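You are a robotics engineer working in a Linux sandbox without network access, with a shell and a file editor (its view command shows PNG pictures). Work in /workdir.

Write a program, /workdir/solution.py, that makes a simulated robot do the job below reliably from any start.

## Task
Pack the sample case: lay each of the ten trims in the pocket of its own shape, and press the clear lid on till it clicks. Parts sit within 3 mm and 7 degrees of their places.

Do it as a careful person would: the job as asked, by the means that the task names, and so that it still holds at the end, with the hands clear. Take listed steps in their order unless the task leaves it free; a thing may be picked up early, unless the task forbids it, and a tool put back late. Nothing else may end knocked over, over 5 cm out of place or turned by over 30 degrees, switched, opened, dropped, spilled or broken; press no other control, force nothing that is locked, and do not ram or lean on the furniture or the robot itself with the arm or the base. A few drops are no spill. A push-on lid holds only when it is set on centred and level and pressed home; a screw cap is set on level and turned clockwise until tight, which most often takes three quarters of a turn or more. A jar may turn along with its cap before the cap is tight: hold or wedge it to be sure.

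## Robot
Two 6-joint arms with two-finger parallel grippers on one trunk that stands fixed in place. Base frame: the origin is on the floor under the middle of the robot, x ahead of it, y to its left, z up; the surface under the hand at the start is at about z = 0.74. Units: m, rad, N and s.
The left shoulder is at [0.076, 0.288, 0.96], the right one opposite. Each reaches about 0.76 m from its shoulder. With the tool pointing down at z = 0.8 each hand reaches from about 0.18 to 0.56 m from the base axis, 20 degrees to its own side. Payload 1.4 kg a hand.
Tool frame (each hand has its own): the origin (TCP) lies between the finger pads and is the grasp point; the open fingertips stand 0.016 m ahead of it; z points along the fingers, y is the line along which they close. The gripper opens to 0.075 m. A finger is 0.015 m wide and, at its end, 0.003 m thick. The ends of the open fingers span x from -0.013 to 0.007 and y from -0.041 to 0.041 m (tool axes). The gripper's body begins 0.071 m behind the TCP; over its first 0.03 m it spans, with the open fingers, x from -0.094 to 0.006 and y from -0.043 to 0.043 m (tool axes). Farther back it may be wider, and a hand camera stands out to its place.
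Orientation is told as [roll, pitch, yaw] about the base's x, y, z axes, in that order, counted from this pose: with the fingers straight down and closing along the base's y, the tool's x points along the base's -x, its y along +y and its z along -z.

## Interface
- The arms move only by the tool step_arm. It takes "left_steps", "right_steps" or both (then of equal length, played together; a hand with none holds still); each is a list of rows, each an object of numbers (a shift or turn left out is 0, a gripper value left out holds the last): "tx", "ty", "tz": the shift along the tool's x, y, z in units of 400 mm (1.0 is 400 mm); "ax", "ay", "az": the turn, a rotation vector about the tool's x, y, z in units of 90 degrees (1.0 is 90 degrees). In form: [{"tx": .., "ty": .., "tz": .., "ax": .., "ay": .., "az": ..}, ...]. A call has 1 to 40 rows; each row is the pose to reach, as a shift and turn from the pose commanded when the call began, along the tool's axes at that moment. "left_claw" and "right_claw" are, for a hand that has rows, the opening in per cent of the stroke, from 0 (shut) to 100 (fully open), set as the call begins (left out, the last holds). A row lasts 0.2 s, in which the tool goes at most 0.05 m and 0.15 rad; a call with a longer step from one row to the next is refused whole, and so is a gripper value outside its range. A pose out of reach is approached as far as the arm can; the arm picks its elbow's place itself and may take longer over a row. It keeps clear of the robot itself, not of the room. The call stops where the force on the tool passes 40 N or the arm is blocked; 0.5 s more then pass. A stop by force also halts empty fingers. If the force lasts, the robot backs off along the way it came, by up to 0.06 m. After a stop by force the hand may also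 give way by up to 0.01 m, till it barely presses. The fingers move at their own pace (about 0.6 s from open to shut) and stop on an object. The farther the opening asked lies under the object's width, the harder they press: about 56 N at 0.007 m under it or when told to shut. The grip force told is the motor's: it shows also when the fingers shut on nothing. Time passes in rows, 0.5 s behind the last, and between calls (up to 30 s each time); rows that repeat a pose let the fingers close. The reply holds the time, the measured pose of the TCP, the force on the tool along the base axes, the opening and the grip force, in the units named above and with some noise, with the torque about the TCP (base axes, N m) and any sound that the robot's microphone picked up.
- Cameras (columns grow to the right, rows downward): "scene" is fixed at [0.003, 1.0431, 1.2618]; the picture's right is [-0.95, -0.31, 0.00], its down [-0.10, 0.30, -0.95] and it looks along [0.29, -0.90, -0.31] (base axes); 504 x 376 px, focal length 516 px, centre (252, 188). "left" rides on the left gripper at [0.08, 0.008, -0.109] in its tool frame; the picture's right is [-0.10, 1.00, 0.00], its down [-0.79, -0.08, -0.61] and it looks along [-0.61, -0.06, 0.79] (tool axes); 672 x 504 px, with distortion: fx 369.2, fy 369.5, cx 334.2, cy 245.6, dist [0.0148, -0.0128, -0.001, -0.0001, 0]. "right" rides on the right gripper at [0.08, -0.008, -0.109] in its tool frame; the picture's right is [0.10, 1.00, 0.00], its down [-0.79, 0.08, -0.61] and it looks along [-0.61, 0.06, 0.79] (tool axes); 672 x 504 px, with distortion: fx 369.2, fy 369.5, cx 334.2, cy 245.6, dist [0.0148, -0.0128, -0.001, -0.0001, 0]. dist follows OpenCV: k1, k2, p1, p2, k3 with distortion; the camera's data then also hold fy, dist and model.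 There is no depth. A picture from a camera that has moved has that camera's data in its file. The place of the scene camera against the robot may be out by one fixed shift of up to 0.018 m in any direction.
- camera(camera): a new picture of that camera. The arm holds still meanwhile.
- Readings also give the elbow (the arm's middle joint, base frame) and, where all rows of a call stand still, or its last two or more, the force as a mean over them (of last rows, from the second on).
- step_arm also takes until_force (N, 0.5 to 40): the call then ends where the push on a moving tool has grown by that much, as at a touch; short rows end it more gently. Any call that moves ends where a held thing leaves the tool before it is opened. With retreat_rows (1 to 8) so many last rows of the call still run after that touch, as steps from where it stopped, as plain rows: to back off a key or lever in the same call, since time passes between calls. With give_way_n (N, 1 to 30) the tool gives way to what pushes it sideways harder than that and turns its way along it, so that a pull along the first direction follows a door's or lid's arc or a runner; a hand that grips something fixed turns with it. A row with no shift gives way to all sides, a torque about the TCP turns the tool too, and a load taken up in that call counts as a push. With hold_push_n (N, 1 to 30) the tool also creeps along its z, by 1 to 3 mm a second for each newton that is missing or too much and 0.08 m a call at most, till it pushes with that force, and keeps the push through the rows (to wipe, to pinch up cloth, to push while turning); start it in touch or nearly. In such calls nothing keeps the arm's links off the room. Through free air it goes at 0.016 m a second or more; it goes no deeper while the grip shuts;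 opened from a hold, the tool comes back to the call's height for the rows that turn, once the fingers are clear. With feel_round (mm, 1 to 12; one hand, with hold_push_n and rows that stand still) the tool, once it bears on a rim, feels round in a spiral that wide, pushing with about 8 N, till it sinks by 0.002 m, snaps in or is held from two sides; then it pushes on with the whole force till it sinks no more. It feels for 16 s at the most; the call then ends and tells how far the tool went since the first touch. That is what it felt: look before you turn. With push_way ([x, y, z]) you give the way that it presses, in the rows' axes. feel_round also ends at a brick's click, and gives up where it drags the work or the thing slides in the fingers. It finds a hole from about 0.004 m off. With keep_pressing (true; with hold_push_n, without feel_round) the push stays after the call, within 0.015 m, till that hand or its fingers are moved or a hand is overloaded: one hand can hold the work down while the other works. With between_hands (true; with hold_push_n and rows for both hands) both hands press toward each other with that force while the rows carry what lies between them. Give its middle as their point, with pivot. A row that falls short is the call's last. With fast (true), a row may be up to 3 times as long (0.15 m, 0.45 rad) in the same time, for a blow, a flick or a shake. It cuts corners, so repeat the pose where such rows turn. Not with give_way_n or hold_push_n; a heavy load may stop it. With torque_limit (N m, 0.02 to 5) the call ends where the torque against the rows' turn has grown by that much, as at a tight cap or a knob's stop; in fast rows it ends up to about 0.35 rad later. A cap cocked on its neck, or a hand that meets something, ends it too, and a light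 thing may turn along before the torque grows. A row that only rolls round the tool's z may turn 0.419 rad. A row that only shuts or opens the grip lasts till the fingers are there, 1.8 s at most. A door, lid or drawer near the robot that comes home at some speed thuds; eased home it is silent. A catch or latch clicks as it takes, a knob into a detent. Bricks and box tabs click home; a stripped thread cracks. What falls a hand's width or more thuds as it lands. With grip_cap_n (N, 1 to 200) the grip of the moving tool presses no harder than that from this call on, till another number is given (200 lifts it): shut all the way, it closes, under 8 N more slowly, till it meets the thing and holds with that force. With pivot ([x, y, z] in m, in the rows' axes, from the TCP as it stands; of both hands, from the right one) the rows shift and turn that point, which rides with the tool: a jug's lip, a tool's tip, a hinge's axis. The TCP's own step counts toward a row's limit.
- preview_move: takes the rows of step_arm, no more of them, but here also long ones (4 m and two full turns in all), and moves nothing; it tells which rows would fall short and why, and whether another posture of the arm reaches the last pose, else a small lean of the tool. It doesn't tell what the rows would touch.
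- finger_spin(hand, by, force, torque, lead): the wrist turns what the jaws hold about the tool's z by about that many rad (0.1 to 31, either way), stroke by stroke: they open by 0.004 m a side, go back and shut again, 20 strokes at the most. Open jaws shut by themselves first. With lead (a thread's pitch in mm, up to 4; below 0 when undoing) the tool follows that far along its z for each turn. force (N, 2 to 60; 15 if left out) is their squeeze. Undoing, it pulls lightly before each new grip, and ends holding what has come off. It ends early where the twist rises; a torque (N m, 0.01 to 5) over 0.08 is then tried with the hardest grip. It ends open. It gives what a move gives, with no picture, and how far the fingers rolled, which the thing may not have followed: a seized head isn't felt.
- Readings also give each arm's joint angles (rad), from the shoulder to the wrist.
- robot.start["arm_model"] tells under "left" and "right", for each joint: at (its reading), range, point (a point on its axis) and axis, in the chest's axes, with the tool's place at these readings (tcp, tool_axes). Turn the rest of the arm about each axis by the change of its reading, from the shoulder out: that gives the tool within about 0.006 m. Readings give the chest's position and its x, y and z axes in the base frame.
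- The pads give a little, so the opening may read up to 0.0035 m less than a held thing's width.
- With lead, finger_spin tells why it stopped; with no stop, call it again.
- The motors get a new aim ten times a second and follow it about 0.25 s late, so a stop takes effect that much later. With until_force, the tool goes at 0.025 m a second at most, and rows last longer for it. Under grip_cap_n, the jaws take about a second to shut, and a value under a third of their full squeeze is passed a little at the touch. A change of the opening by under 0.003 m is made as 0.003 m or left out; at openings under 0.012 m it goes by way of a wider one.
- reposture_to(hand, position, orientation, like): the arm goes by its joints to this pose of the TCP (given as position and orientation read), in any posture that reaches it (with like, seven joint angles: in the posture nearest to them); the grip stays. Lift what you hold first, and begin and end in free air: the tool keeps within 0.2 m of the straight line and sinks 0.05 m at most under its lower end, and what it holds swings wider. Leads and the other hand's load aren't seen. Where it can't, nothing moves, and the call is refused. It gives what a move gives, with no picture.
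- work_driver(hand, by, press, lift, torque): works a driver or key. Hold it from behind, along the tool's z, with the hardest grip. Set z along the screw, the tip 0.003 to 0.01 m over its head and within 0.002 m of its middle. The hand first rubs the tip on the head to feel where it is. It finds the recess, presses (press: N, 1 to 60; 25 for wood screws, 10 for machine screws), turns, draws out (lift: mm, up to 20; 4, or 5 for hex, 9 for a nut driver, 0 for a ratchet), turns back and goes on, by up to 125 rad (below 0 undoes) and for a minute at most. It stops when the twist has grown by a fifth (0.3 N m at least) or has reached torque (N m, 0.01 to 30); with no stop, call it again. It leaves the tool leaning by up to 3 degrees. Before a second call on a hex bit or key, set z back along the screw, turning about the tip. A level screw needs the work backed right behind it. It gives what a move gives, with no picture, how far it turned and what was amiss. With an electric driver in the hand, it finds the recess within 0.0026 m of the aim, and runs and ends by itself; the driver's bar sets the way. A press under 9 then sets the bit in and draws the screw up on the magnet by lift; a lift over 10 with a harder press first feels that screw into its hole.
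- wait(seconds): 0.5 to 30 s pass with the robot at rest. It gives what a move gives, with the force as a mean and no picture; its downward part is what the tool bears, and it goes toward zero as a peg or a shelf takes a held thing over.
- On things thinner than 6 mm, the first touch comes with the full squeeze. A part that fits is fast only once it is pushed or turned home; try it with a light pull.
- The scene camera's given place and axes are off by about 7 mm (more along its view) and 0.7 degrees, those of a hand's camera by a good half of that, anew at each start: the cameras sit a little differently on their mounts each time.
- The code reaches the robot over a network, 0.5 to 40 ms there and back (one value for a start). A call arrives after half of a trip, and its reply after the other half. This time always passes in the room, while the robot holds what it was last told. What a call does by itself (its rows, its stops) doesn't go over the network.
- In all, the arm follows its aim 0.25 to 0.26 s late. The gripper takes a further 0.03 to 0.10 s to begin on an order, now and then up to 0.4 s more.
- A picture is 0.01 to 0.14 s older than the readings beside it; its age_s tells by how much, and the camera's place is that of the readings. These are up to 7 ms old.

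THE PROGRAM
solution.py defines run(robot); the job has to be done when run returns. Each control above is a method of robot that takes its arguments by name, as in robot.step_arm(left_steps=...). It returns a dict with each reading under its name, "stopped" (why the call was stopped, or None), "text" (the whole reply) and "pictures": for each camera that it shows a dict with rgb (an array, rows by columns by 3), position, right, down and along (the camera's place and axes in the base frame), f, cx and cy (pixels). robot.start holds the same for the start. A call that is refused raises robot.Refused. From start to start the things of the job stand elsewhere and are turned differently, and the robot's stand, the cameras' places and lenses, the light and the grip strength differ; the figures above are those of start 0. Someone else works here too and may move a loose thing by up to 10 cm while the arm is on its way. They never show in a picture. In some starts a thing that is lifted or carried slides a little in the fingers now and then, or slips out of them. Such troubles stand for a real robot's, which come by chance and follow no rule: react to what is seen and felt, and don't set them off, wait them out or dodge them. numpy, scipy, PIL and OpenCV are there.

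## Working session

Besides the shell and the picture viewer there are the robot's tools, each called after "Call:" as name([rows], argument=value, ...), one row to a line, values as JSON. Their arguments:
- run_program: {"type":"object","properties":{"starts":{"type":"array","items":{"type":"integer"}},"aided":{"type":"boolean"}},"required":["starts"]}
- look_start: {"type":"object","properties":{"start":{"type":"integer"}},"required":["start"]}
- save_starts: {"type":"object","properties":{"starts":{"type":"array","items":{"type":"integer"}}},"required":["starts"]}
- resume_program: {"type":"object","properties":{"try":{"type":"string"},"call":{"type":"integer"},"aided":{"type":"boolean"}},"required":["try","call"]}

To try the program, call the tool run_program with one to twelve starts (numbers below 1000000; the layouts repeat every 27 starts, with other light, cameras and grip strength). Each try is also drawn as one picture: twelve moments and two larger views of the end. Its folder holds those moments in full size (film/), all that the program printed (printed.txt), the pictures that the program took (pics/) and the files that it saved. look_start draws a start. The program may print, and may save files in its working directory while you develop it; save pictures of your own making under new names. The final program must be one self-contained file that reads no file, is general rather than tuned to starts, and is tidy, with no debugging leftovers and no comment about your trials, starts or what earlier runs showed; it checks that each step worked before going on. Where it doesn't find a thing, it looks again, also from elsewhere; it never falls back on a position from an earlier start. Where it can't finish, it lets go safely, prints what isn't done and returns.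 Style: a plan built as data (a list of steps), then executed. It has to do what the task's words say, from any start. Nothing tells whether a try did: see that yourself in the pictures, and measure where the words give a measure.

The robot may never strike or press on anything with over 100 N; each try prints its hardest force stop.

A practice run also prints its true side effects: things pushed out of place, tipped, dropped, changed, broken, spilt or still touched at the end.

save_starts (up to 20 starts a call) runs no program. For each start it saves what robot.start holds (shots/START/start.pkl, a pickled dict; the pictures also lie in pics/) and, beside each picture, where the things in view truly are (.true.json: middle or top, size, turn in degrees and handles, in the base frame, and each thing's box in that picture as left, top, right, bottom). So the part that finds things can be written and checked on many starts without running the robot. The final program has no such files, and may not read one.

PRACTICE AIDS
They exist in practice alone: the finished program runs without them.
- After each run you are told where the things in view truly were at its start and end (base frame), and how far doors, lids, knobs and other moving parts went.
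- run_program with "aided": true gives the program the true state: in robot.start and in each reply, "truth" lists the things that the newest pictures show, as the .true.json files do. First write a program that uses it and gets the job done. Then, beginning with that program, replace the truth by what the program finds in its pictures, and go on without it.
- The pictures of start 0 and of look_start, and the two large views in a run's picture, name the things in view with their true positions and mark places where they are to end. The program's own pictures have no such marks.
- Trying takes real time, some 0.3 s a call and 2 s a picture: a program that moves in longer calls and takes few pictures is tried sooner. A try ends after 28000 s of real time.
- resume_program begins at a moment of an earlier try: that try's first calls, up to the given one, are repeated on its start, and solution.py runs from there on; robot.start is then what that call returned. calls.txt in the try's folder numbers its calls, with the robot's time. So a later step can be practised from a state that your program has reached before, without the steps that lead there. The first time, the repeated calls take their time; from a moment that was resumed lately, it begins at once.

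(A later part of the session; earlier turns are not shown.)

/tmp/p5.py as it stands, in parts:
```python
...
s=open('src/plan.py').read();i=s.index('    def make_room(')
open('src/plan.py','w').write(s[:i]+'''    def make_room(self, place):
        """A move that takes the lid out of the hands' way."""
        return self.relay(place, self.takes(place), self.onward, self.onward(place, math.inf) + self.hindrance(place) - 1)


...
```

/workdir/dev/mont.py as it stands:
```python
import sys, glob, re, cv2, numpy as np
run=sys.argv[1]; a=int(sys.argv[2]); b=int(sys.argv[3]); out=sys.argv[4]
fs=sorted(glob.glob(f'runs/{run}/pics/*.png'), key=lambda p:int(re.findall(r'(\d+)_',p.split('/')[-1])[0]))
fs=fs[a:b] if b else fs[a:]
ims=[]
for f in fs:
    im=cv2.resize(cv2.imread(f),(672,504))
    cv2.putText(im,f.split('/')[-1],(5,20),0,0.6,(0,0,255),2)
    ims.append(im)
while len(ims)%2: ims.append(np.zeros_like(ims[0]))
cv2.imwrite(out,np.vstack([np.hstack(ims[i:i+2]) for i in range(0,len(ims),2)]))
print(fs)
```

View /workdir/out/m047.png

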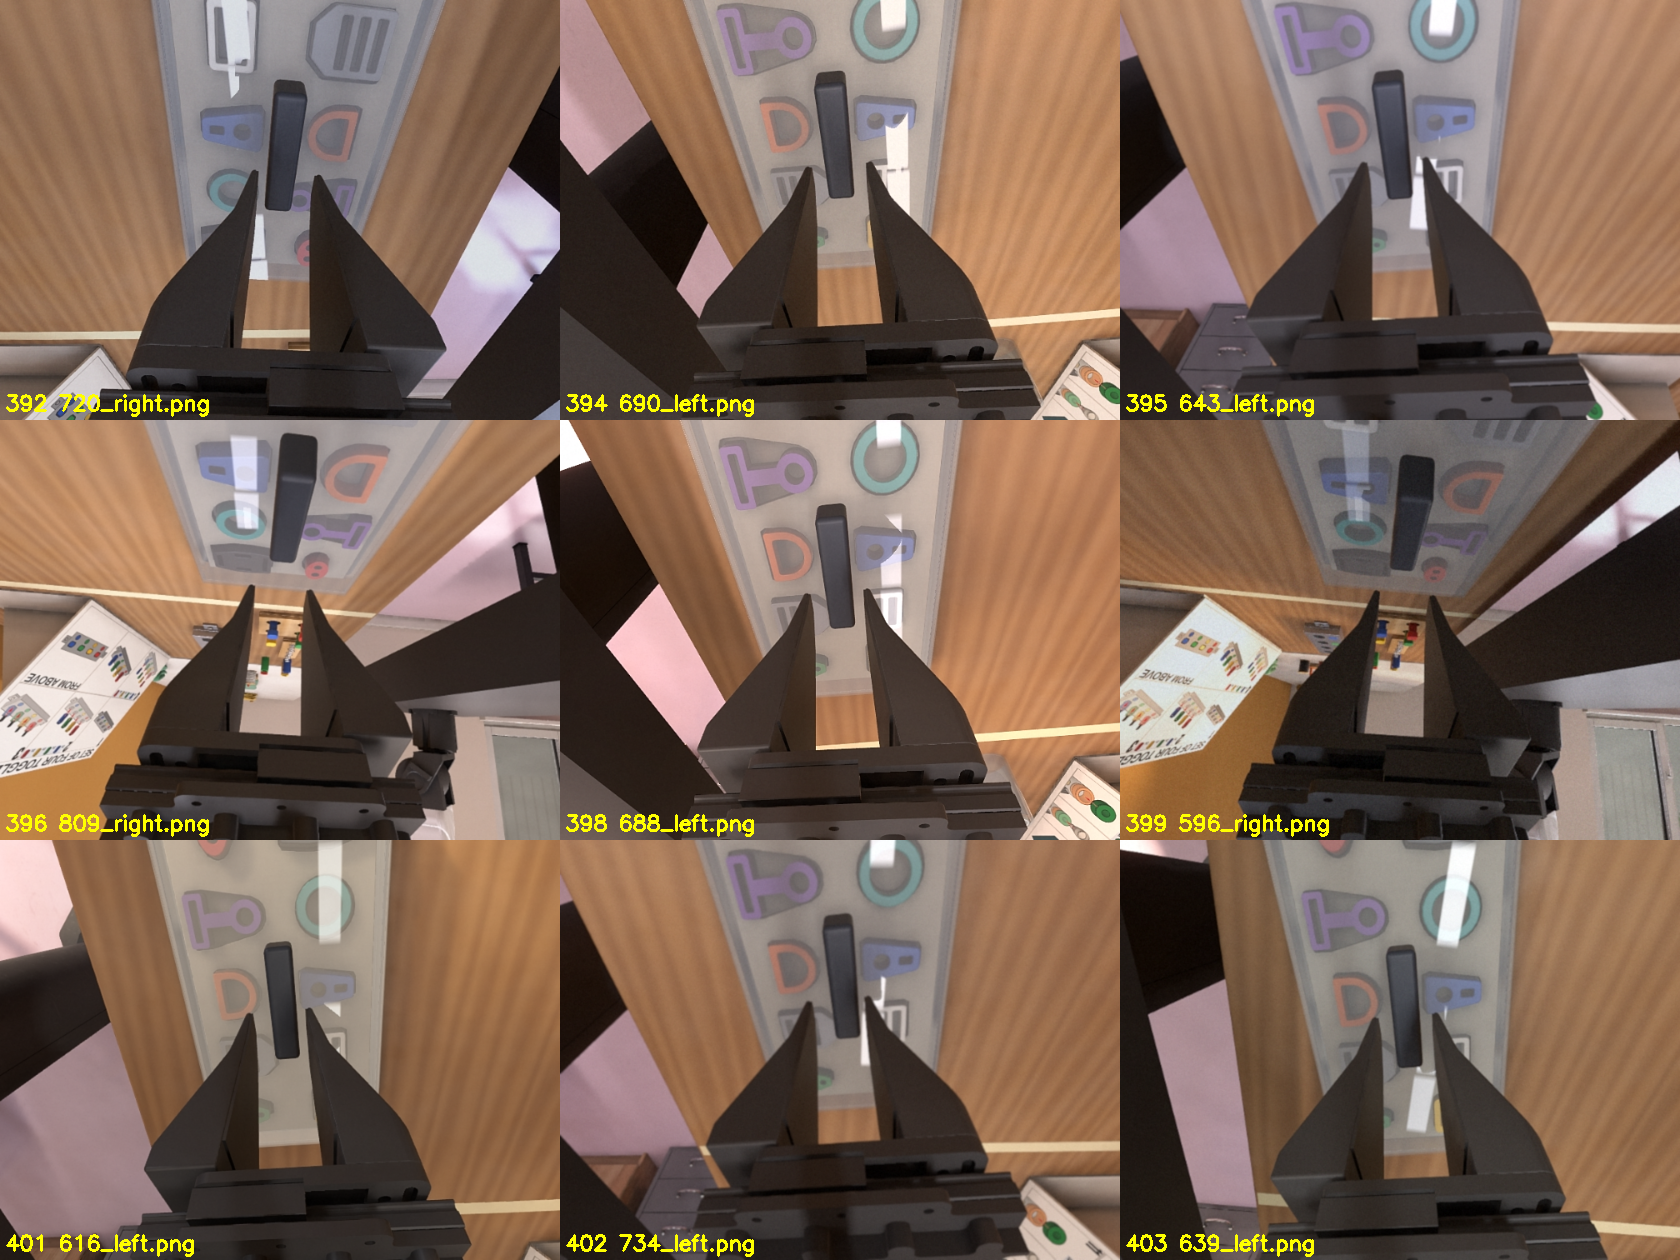

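```bash
cd /workdir && cat > dev/measure047.py <<'EOF'
import numpy as np, math, sys
sys.path.insert(0,'.')
import solution as S
D={
392:"352 -67 -96|393 29 -96|387 -21 140|383 -70 -96|378 -119 -96|374 -171 -96|332 37 -96|327 -13 -96|323 -64 -95|317 -115 -96|312 -162 -96",
394:"314 172 -93|349 269 -93|347 221 85|344 170 -93|341 120 -93|340 70 -94|287 273 87|284 223 -93|282 173 -93|280 124 -93|276 73 -93",
395:"394 134 -82|409 237 -82|417 188 -16|424 137 -81|432 87 -82|440 38 -82|349 228 -82|355 179 -83|362 128 -81|370 81 -82|377 29 -82",
396:"329 -60 -90|360 38 -90|359 -10 142|360 -61 -92|361 -111 90|363 -160 -90|297 40 90|296 -11 -90|298 -60 -90|299 -110 -90|297 -160 -90",
398:"323 43 -92|357 141 -91|355 93 -9|353 42 -92|352 -8 88|352 -58 -89|295 145 89|292 92 -92|292 44 -91|290 -6 -91|289 -56 -91",
399:"273 28 -88|300 128 -89|303 80 -65|304 29 -89|305 -19 92|308 -70 -88|238 127 92|238 77 -88|241 27 -88|244 -21 -88|245 -72 -88",
401:"424 83 -88|451 184 -88|452 134 -42|454 83 -89|456 33 92|459 -17 -88|390 181 91|390 131 -88|392 82 -88|394 32 -88|395 -18 -89",
402:"406 109 -85|429 211 -86|432 160 90|436 112 -87|439 61 94|445 13 -86|nan nan nan|369 156 -85|374 106 -85|380 56 -85|383 7 -85",
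403:"313 11 -79|324 116 -79|334 66 60|343 18 -79|352 -31 101|363 -81 -79|262 104 101|272 55 -79|281 4 -79|291 -44 -79|301 -92 -78"}
names="strap buckle,round ring,wedge cord lock,strap slider,triangle ring,oval cord lock,strap hook,half-round ring,ladder lock,bell cord end".split(',')
P={s.name:np.array(s.pocket) for s in S.TRIM_SHAPES}
print(P)
L=[]
for k,v in D.items():
    r=np.array([[float(x) for x in t.split()] for t in v.split('|')])
    a=math.radians(r[0,2]); R=np.array([[math.cos(a),-math.sin(a)],[math.sin(a),math.cos(a)]])
    loc=(r[1:,:2]-r[0,:2])@R; L.append(loc)
    ang=(r[1:,2]-r[0,2]+90)%180-90; ang[1]=0
    e=np.array([np.linalg.norm(loc[i]-P[n]) for i,n in enumerate(names)])
    print(k,'mm',np.round(e,1),'max deg',np.nanmax(abs(ang)))
print(np.round(np.nanmean(L,0),1))
EOF
python dev/measure047.py
```

```text
{'strap buckle': array([-100,   31]), 'round ring': array([-50,  31]), 'wedge cord lock': array([ 0, 31]), 'strap slider': array([50, 31]), 'triangle ring': array([100,  31]), 'oval cord lock': array([-100,  -31]), 'strap hook': array([-50, -31]), 'half-round ring': array([  0, -31]), 'ladder lock': array([ 50, -31]), 'bell cord end': array([100, -31])}
392 mm [0.4 1.2 0.3 1.  2.1 1.4 1.2 1.8 1.8 1.8] max deg 1.0
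394 mm [1.7 0.9 1.  1.4 0.6 1.4 1.7 1.2 0.5 2. ] max deg 1.0
395 mm [1.8 0.8 1.5 1.8 1.9 0.8 1.4 2.1 0.9 1.7] max deg 1.0
396 mm [2.  1.  1.  1.4 3.  1.  2.2 0.  1.  1. ] max deg 2.0
398 mm [1.  1.3 1.  0.2 1.5 1.1 2.7 0.1 0.3 0.5] max deg 3.0
399 mm [1.1 1.2 0.1 2.  1.  0.5 2.3 1.  2.1 1.1] max deg 1.0
401 mm [0.5 1.2 1.5 1.3 1.3 1.  1.6 1.  0.8 1.5] max deg 1.0
402 mm [0.9 1.6 0.9 2.4 1.1 nan 1.8 1.2 0.7 0.9] max deg 2.0
403 mm [1.  0.1 1.2 1.5 0.5 1.7 1.3 1.9 1.1 1.3] max deg 1.0
[[ -99.5   30.6]
 [ -50.1   30.4]
 [   0.2   30.5]
 [  50.1   30.5]
 [ 100.2   32. ]
 [-100.2  -31.6]
 [ -49.7  -32.4]
 [   0.3  -31.6]
 [  49.8  -31. ]
 [  99.8  -31.5]]
```

```bash
cd /workdir && sed -n 170,290p solution.py; sed -n 2195,2260p solution.py
```

```text
def rounded(corners, radius):
    corners = np.array(corners, float)
    points = []
    for i, (b, r) in enumerate(zip(corners, np.broadcast_to(radius, len(corners)))):
        u, v = corners[i - 1] - b, corners[(i + 1) % len(corners)] - b
        u, v = u / np.linalg.norm(u), v / np.linalg.norm(v)
        half = math.acos(u @ v) / 2
        centre = b + (u + v) / np.linalg.norm(u + v) * r / math.sin(half)
        spoke = b + u * r / math.tan(half) - centre
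        sweep = math.pi - 2 * half
        points += [centre + rz(a)[:2, :2] @ spoke for a in np.linspace(0, sweep, 2 + int(sweep / 0.45))]
    return np.array(points)


def mirrored(right_half, radius):
    return rounded(list(right_half) + [(-x, y) for x, y in right_half[::-1] if x], radius)


def slot(x, y, w, h, radius=0.8):
    return mirrored([(w / 2, -h / 2), (w / 2, h / 2)], radius) + (x, y)


def arc(x, y, r, start, end, n):
    a = np.radians(np.linspace(start, end, n))
    return np.c_[x + r * np.cos(a), y + r * np.sin(a)]


def ellipse(x, y, w, h):
    return arc(0, 0, 0.5, 0, 350, 36) * (w, h) + (x, y)


def arch(r, foot, corner):
    return np.r_[arc(0, -3, r, 0, 180, 19), arc(corner - r, foot + corner, corner, 180, 270, 5),
                 arc(r - corner, foot + corner, corner, 270, 360, 5)]


def hook_outline():
    return np.r_[arc(0, 13, 10, -66.4, 246.4, 31), [(-4, -12)], arc(-14, -14, 2, 90, 180, 5),
                 arc(-14, -22, 2, 180, 270, 5), arc(14, -22, 2, 270, 360, 5), arc(14, -14, 2, 0, 90, 5), [(4, -12)]]


@dataclass
class Shape:
    name: str
    pocket: tuple       # its place on the insert
    height: float
    tint: tuple         # against the insert's: log brightness, red over green, blue over green
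    outline: np.ndarray
    holes: list
    grips: tuple        # direction of the closing line in degrees, and a point on it
    turns: tuple = (0,)     # the turns in degrees that leave it the same
    alike: tuple = ()       # and those that leave it nearly the same


TRIM_SHAPES = [
    Shape("strap buckle", (-100, 31), 12, (-1.1, 0.0, 0.07), mirrored([(15, -24), (17, -8), (17, 6), (12, 24)], 2),
          [slot(0, -18.5, 23, 4), slot(0, 18.5, 18, 4), *(slot(x, -0.5, 4.5, 13, 1.5) for x in (11.25, -11.25))],
          ((0, (0, -1)), (90, (0, 0)))),
    Shape("round ring", (-50, 31), 10, (-0.47, -0.86, 0.04), ellipse(0, 0, 34, 34), [ellipse(0, 0, 22, 22)],
          tuple((turn, (0, 0)) for turn in range(0, 180, 15)), tuple(range(0, 360, 15))),
    Shape("wedge cord lock", (0, 31), 13, (-0.52, -0.43, 0.67), mirrored([(13.5, -18), (7, 18)], 3),
          [ellipse(0, -6, 10, 10), slot(0, 9, 5, 8)], ((90, (0, 0)), (10.2, (0, -13.2)), (169.8, (0, -13.2)))),
    Shape("strap slider", (50, 31), 10, (0.19, -0.04, 0.06), slot(0, 0, 33, 24, 3),
          [slot(0, 5, 25, 6), slot(0, -5, 25, 6)], ((90, (0, 0)), (0, (0, 0))), (0, 180)),
    Shape("triangle ring", (100, 31), 10, (-0.26, 0.14, -0.98), mirrored([(20, -14), (0, 22)], 4.5),
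          [mirrored([(11.55, -9), (0, 11.8)], 1.5)], ((90, (0, 1.6)), (29, (-3.1, -3.6)), (151, (3.1, -3.6))),
          alike=(119, 241)),
    Shape("oval cord lock", (-100, -31), 13, (-0.67, 1.06, -0.03), ellipse(0, 0, 32, 19),
          [ellipse(6.5, 0, 6.5, 6.5), ellipse(-6.5, 0, 6.5, 6.5)], ((90, (0, 0)), (0, (0, 0))), (0, 180)),
    Shape("strap hook", (-50, -31), 10, (-0.36, 0.39, 0.73), hook_outline(),
          [slot(0, -18, 25, 5), ellipse(0, 13, 11, 11)], ((90, (0, -0.5)), (0, (0, -1)))),
    Shape("half-round ring", (0, -31), 10, (-0.47, 0.56, -0.76), arch(17, -14, 2), [arch(12, -9, 1.5)],
          ((90, (0, 0)), (0, (0, -6)))),
    Shape("ladder lock", (50, -31), 10, (-0.15, -0.04, 0.12), mirrored([(16.5, -19), (16.5, 12), (8, 21)], 2),
          [slot(0, y, 25, 5) for y in (-12.5, -3.5, 5.5)], ((0, (0, 0)), (90, (0, 1)))),
    Shape("bell cord end", (100, -31), 14, (-0.61, -0.84, -0.46), mirrored([(10, -12), (9, 2), (4.5, 12)], 2),
          [ellipse(0, 5, 5, 5)], ((0, (0, -4)), (90, (0, 0)))),
]
HANDLE_SHAPE = Shape("lid", (0, 0), 48, (-0.97, -0.05, 0.17), slot(0, 0, 70, 16, 3), [], ((90, (0, 0)),), (0, 180))

# ------------------------------------------------------------------ pictures

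TINT_AXES = np.array([[1 / 3, 1, 0], [1 / 3, -1, -1], [1 / 3, 0, 1]], np.float32)
BRIGHTEST = math.log(255 + 4)


@functools.lru_cache(4)
def layers(pixels, shape):
    """A picture's colours, brightness and tint. They take much memory, so only the last few are kept."""
    rgb = np.frombuffer(pixels, np.uint8).reshape(*shape, 3).astype(np.float32)
    return rgb, rgb.mean(2), np.log(cv2.GaussianBlur(rgb, (0, 0), 0.7) + 4) @ TINT_AXES


class View:
    """One picture of a hand camera. Poses named `seen` are in the camera's frame."""
    rgb, grey, tint = (property(lambda self, i=i: layers(self.pixels, self.clear.shape)[i]) for i in range(3))

    def __init__(self, picture):
        rgb = np.asarray(picture["rgb"], np.uint8)
        self.pixels = rgb.tobytes()
        self.focal = np.array([picture["f"], picture.get("fy", picture["f"])])
        self.centre = np.array([picture["cx"], picture["cy"]])
        self.dist = np.array(picture.get("dist", np.zeros(5)), float)
        self.clear = np.ones(rgb.shape[:2], np.uint8)

    def exposed(self, tint):
        """How a tint, given against the insert's, shows in full light, where it may be overexposed."""
        return np.minimum((self.white + tint) @ np.linalg.inv(TINT_AXES), BRIGHTEST) @ TINT_AXES - self.white

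    def project(self, P):
        xy = np.clip(P[..., :2] / np.maximum(P[..., 2:], 1e-3), -1.6, 1.6)
        x, y = xy[..., 0], xy[..., 1]
        k1, k2, p1, p2, k3 = self.dist
        r = x * x + y * y
        gain = 1 + r * (k1 + r * (k2 + r * k3))
        bent = np.stack([x * gain + 2 * p1 * x * y + p2 * (r + 2 * x * x),
                         y * gain + p1 * (r + 2 * y * y) + 2 * p2 * x * y], -1)
        return np.where(P[..., 2:] > 0.01, bent * self.focal + self.centre, -1000.0)

        self.set_down(part, hold, held, move.place if move else origin)

    def rake(self, move, held, origin):
        """Sets the held lid over a trim, pulls both nearer, and lays the lid aside."""
        loose, trim = self.bench.loose, move.catch
        landing, tool, held = self.lower(LID, move.hold, held, move.place, trim.height)
        loose[trim] = shift(*move.way * (1 - 0.01 / np.linalg.norm(move.way))) @ loose[trim]
        try:
            landing.pull(tool, move.way, 2.0)
            self.lay_aside(LID, move.hold, held, origin)
        finally:
            self.lose(trim, loose[trim])

    def seat(self, part, arm, gripped, seat):
        """Lowers the held part into its seat, till a picture shows that it is in; gives the landing."""
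        def sight(low=False):
            nonlocal gripped, target
            view, case = arm.look(), self.bench.case
            held, slid = self.refit_held(view, arm, part, gripped)
            gripped, place = held if slid else gripped, view.camera @ inv(arm.eye) @ held
            if not (low and part is LID):
                target = self.refit_case(view, [(part, place)]) @ seat
            if apart(self.bench.case, case, 0.1) > 0.015:
                raise Changed("the case has moved")
            tool = target @ inv(held)
            if pose_cost(arm, shift(z=0.005) @ tool, arm.width, Terrain(self.bench)) == math.inf:
                raise Setback(f"the {part.name} cannot be seated as it is held")
            return tool, inv(target) @ place, apply(inv(held), hand_surface(arm.width))[:, 2].min()

        target = self.bench.case @ seat
        landing = self.over(part, arm, gripped, target)
        tool, off, tips = sight()
        nudge = np.zeros(3)
        for attempt in range(6):
            landing.go(shift(z=part.CLEAR) @ tool)
            tool, off, tips = sight()
            depth = 0.001 if part is LID else max(POCKET_DEPTH - tips, 0.0) - 0.0005
            landing.go(shift(*nudge + depth * UP) @ tool, learn=False)
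            tool, off, tips = sight(low=True)
            slack = CASE.pockets.depth(apply(seat @ off, part.rim)).min() / 1000
            if part is LID:
                if off[2, 3] < 0.005 and np.hypot(*off[:2, 3]) < 0.003:
                    return landing
            elif off[2, 3] < 0.003 and slack > -0.001 or slack > 0.0003 and (off[2, 3] < depth + 0.003 or attempt > 1):
                return landing
            aside = (self.bench.case @ seat)[:3, :2] @ off[:2, 3]
            nudge = np.clip(nudge - 0.6 * aside, -0.0025, 0.0025)
        raise Setback(f"the {part.name} does not go into its seat")

    def deliver(self, part, move, held):
        arm, bench = move.hold.arm, self.bench
        arm.clicked = False
        landing = self.seat(part, arm, held, move.seat)
        if part is LID:
            landing.press(34)
        bench.packed[part] = move.seat
        view = self.let_go(arm)
        if part is LID:
            if not arm.clicked:
                self.lose(LID, bench.case)
                raise Setback("the lid did not click")
            return
        self.judge(part, [in_frame(view, self.refit_case(view))], move.seat)

    def carry_out(self, move):
        """Makes one move. Where it fails, what is still held is laid on the table."""
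```

```bash
cd /workdir && ls runs/047_start396/pics/*.png | sort -V | tail -24 | xargs -n1 basename | tr '\n' ' '; python dev/mont.py 047_start396 -18 -10 out/m396.png; ls dev
```

```text
693_right.png 696_right.png 707_right.png 710_right.png 713_right.png 717_right.png 720_right.png 725_right.png 728_right.png 731_right.png 734_right.png 737_right.png 749_left.png 752_left.png 756_left.png 759_left.png 767_right.png 772_right.png 783_right.png 786_right.png 790_right.png 793_right.png 796_right.png 809_right.png ['runs/047_start396/pics/720_right.png', 'runs/047_start396/pics/725_right.png', 'runs/047_start396/pics/728_right.png', 'runs/047_start396/pics/731_right.png', 'runs/047_start396/pics/734_right.png', 'runs/047_start396/pics/737_right.png', 'runs/047_start396/pics/749_left.png', 'runs/047_start396/pics/752_left.png']
anyview.py
ba.py
bev.py
bev2.py
bh.py
body.py
body2.py
body3.py
boot.py
build.sh
clutter.py
common.py
desync.py
dims.py
dims2.py
drags.py
dropped.py
drum.py
edge.py
empty.py
end.py
errs.py
fails.py
false.py
far.py
far2.py
far3.py
farlid.py
final.py
findall.py
fing.py
fitsh.py
flips.py
foreign.py
gam.py
grips.py
kincal.py
lags.py
land.py
land2.py
lay.py
lay2.py
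layouts.py
lean.py
lean2.py
lid61.py
lidfit.py
lidreach.py
lint.py
marg.py
measure047.py
mem.py
miss.py
mkbench.py
mkresume.py
mont.py
moved.py
moves.py
near.py
opt77.py
ov.py
pics.py
plan_with_shove.py
plot.py
rakeplan.py
rec.py
rel.py
rel2.py
rel3.py
relbench.py
replan.py
saw.py
sb.py
scour.py
scour2.py
scour3.py
shape.py
slips.py
stiff.py
sub.py
surv.py
surv2.py
survrep.py
t.py
t10.py
t11.py
t12.py
t13.py
t14.py
t15.py
t16.py
t2.py
t3.py
t4.py
t5.py
t6.py
t7.py
t8.py
t9.py
tapestat.py
tints.py
track.py
tri.py
tumble.py
watch.py
wh2.py
whites.py
why.py
wood.py
woodmap.py
x_drag.py
x_drop.py
x_land.py
x_lid.py
x_only.py
x_state.py
x_wall.py
```

View /workdir/out/m396.png

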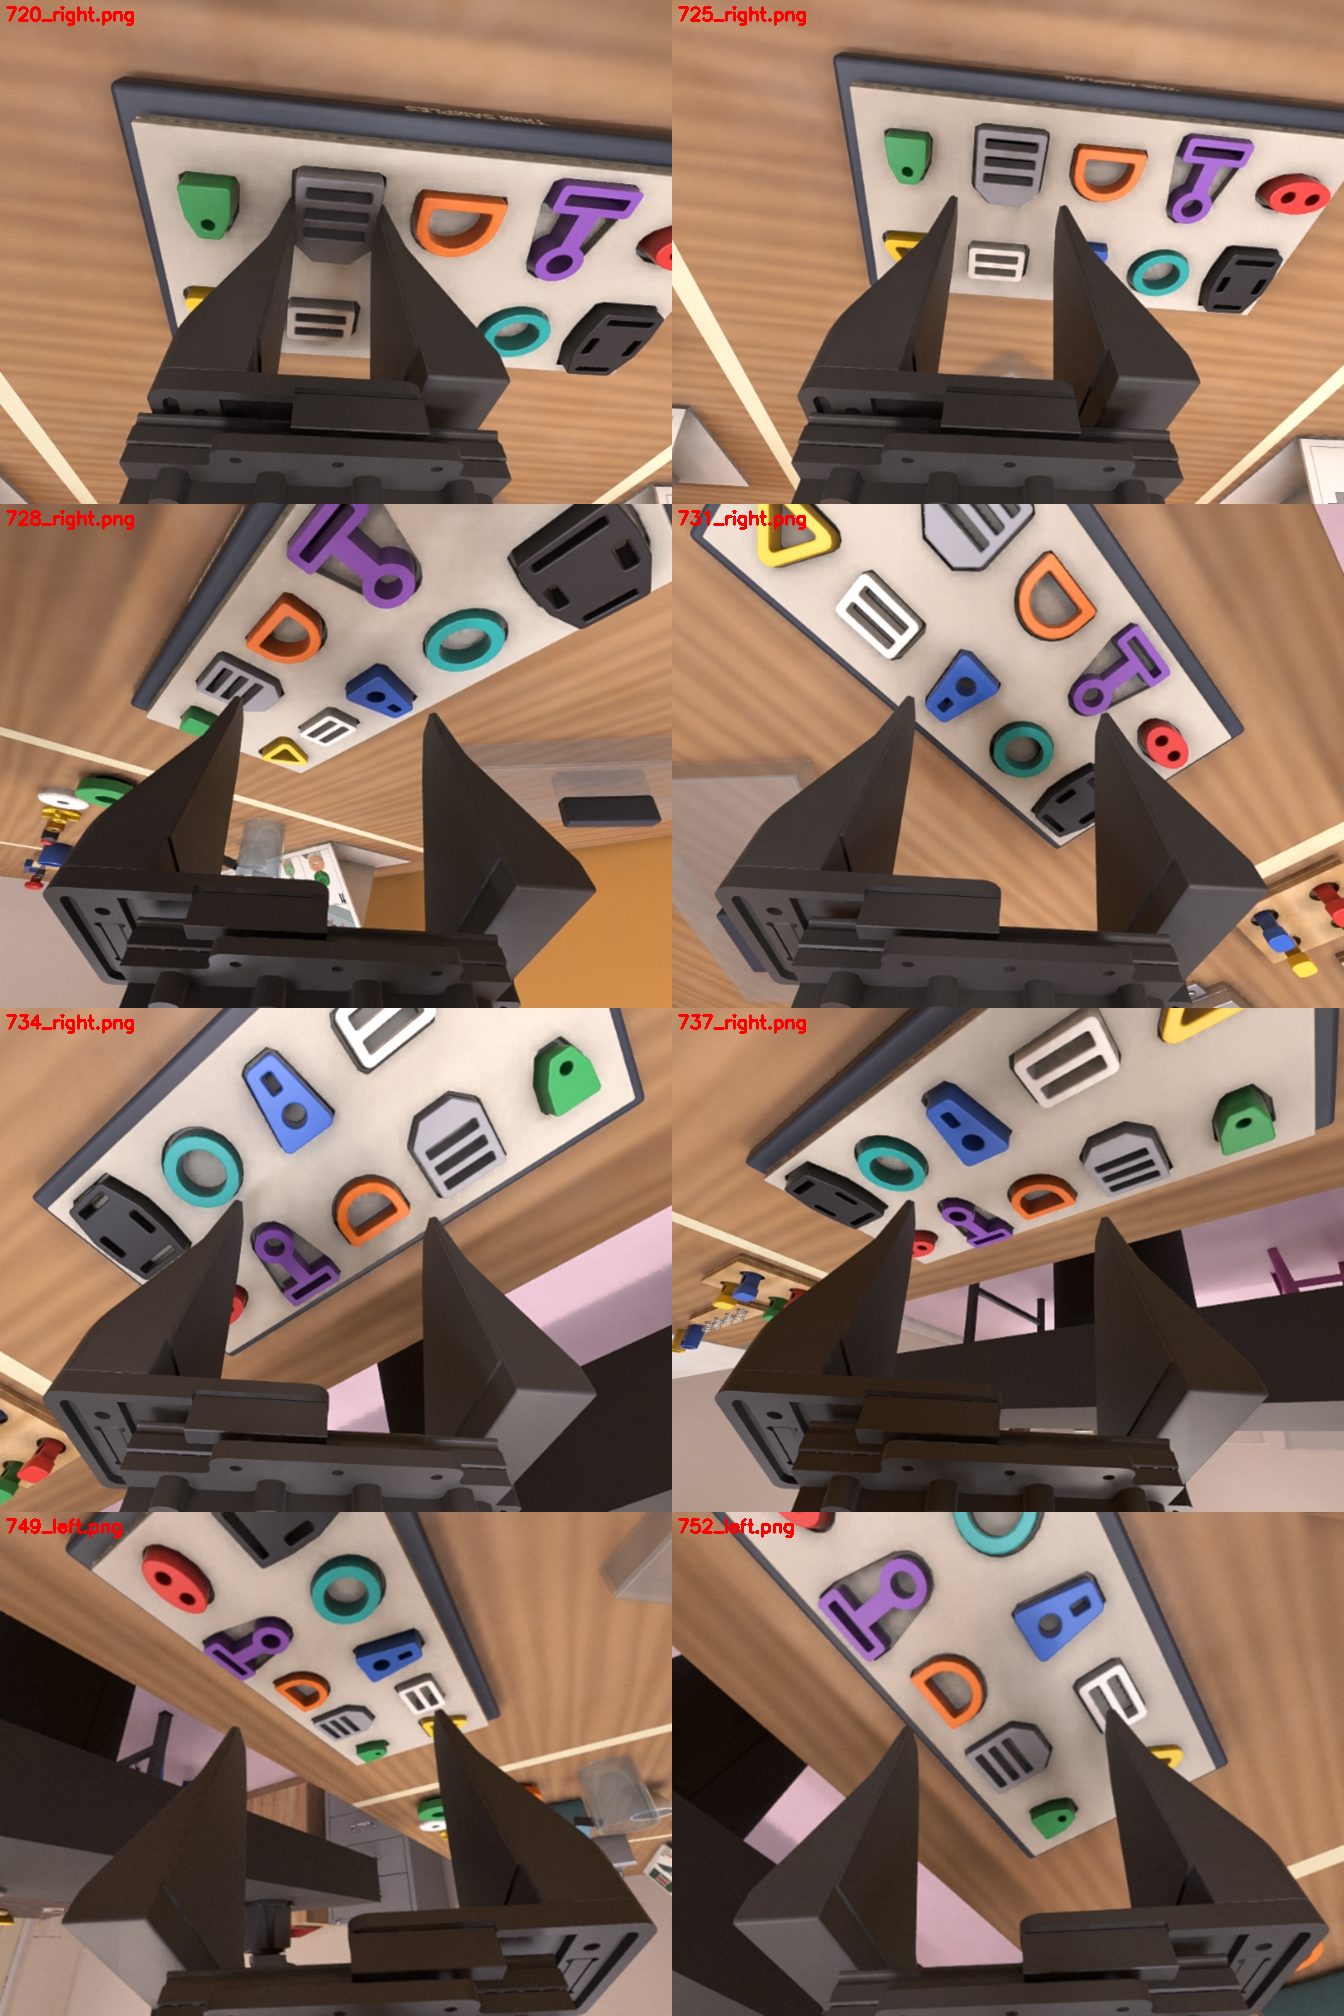

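```bash
cd /workdir && sed -i 's/^P={s.name:np.array(s.pocket) for s in S.TRIM_SHAPES}/P={s.name:np.array(s.pocket)+(s.outline.min(0)+s.outline.max(0))\/2 for s in S.TRIM_SHAPES}/' dev/measure047.py && python dev/measure047.py | tail -20; python - <<'EOF'
import sys; sys.path.insert(0,'/workdir')
import solution as S, numpy as np
for s in S.TRIM_SHAPES: print(s.name, np.round((s.outline.min(0)+s.outline.max(0))/2,1), np.round(np.ptp(s.outline,axis=0),1))
EOF
rm -rf __pycache__
```

```text
{'strap buckle': array([-100.,   31.]), 'round ring': array([-50.,  31.]), 'wedge cord lock': array([-8.8817842e-16,  3.1000000e+01]), 'strap slider': array([50., 31.]), 'triangle ring': array([100.        ,  32.56624279]), 'oval cord lock': array([-100.,  -31.]), 'strap hook': array([-50. , -31.5]), 'half-round ring': array([  0., -31.]), 'ladder lock': array([ 50., -30.]), 'bell cord end': array([100., -31.])}
392 mm [0.4 1.2 0.3 1.  1.1 1.4 1.5 1.8 1.4 1.8] max deg 1.0
394 mm [1.7 0.9 1.  1.4 1.4 1.4 1.3 1.2 1.5 2. ] max deg 1.0
395 mm [1.8 0.8 1.5 1.8 1.5 0.8 0.9 2.1 1.4 1.7] max deg 1.0
396 mm [2.  1.  1.  1.4 1.4 1.  1.8 0.  0.  1. ] max deg 2.0
398 mm [1.  1.3 1.  0.2 0.1 1.1 2.4 0.1 1.3 0.5] max deg 3.0
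399 mm [1.1 1.2 0.1 2.  1.3 0.5 1.8 1.  2.2 1.1] max deg 1.0
401 mm [0.5 1.2 1.5 1.3 1.6 1.  1.2 1.  1.8 1.5] max deg 1.0
402 mm [0.9 1.6 0.9 2.4 2.3 nan 1.3 1.2 0.7 0.9] max deg 2.0
403 mm [1.  0.1 1.2 1.5 1.1 1.7 1.1 1.9 2.1 1.3] max deg 1.0
[[ -99.5   30.6]
 [ -50.1   30.4]
 [   0.2   30.5]
 [  50.1   30.5]
 [ 100.2   32. ]
 [-100.2  -31.6]
 [ -49.7  -32.4]
 [   0.3  -31.6]
 [  49.8  -31. ]
 [  99.8  -31.5]]
strap buckle [0. 0.] [34. 48.]
round ring [0. 0.] [34. 34.]
wedge cord lock [-0.  0.] [25.7 36. ]
strap slider [0. 0.] [33. 24.]
triangle ring [0.  1.6] [33.7 31.1]
oval cord lock [0. 0.] [32. 19.]
strap hook [ 0.  -0.5] [32. 47.]
half-round ring [0. 0.] [34. 28.]
ladder lock [0. 1.] [33. 40.]
bell cord end [0. 0.] [19.7 24. ]
```

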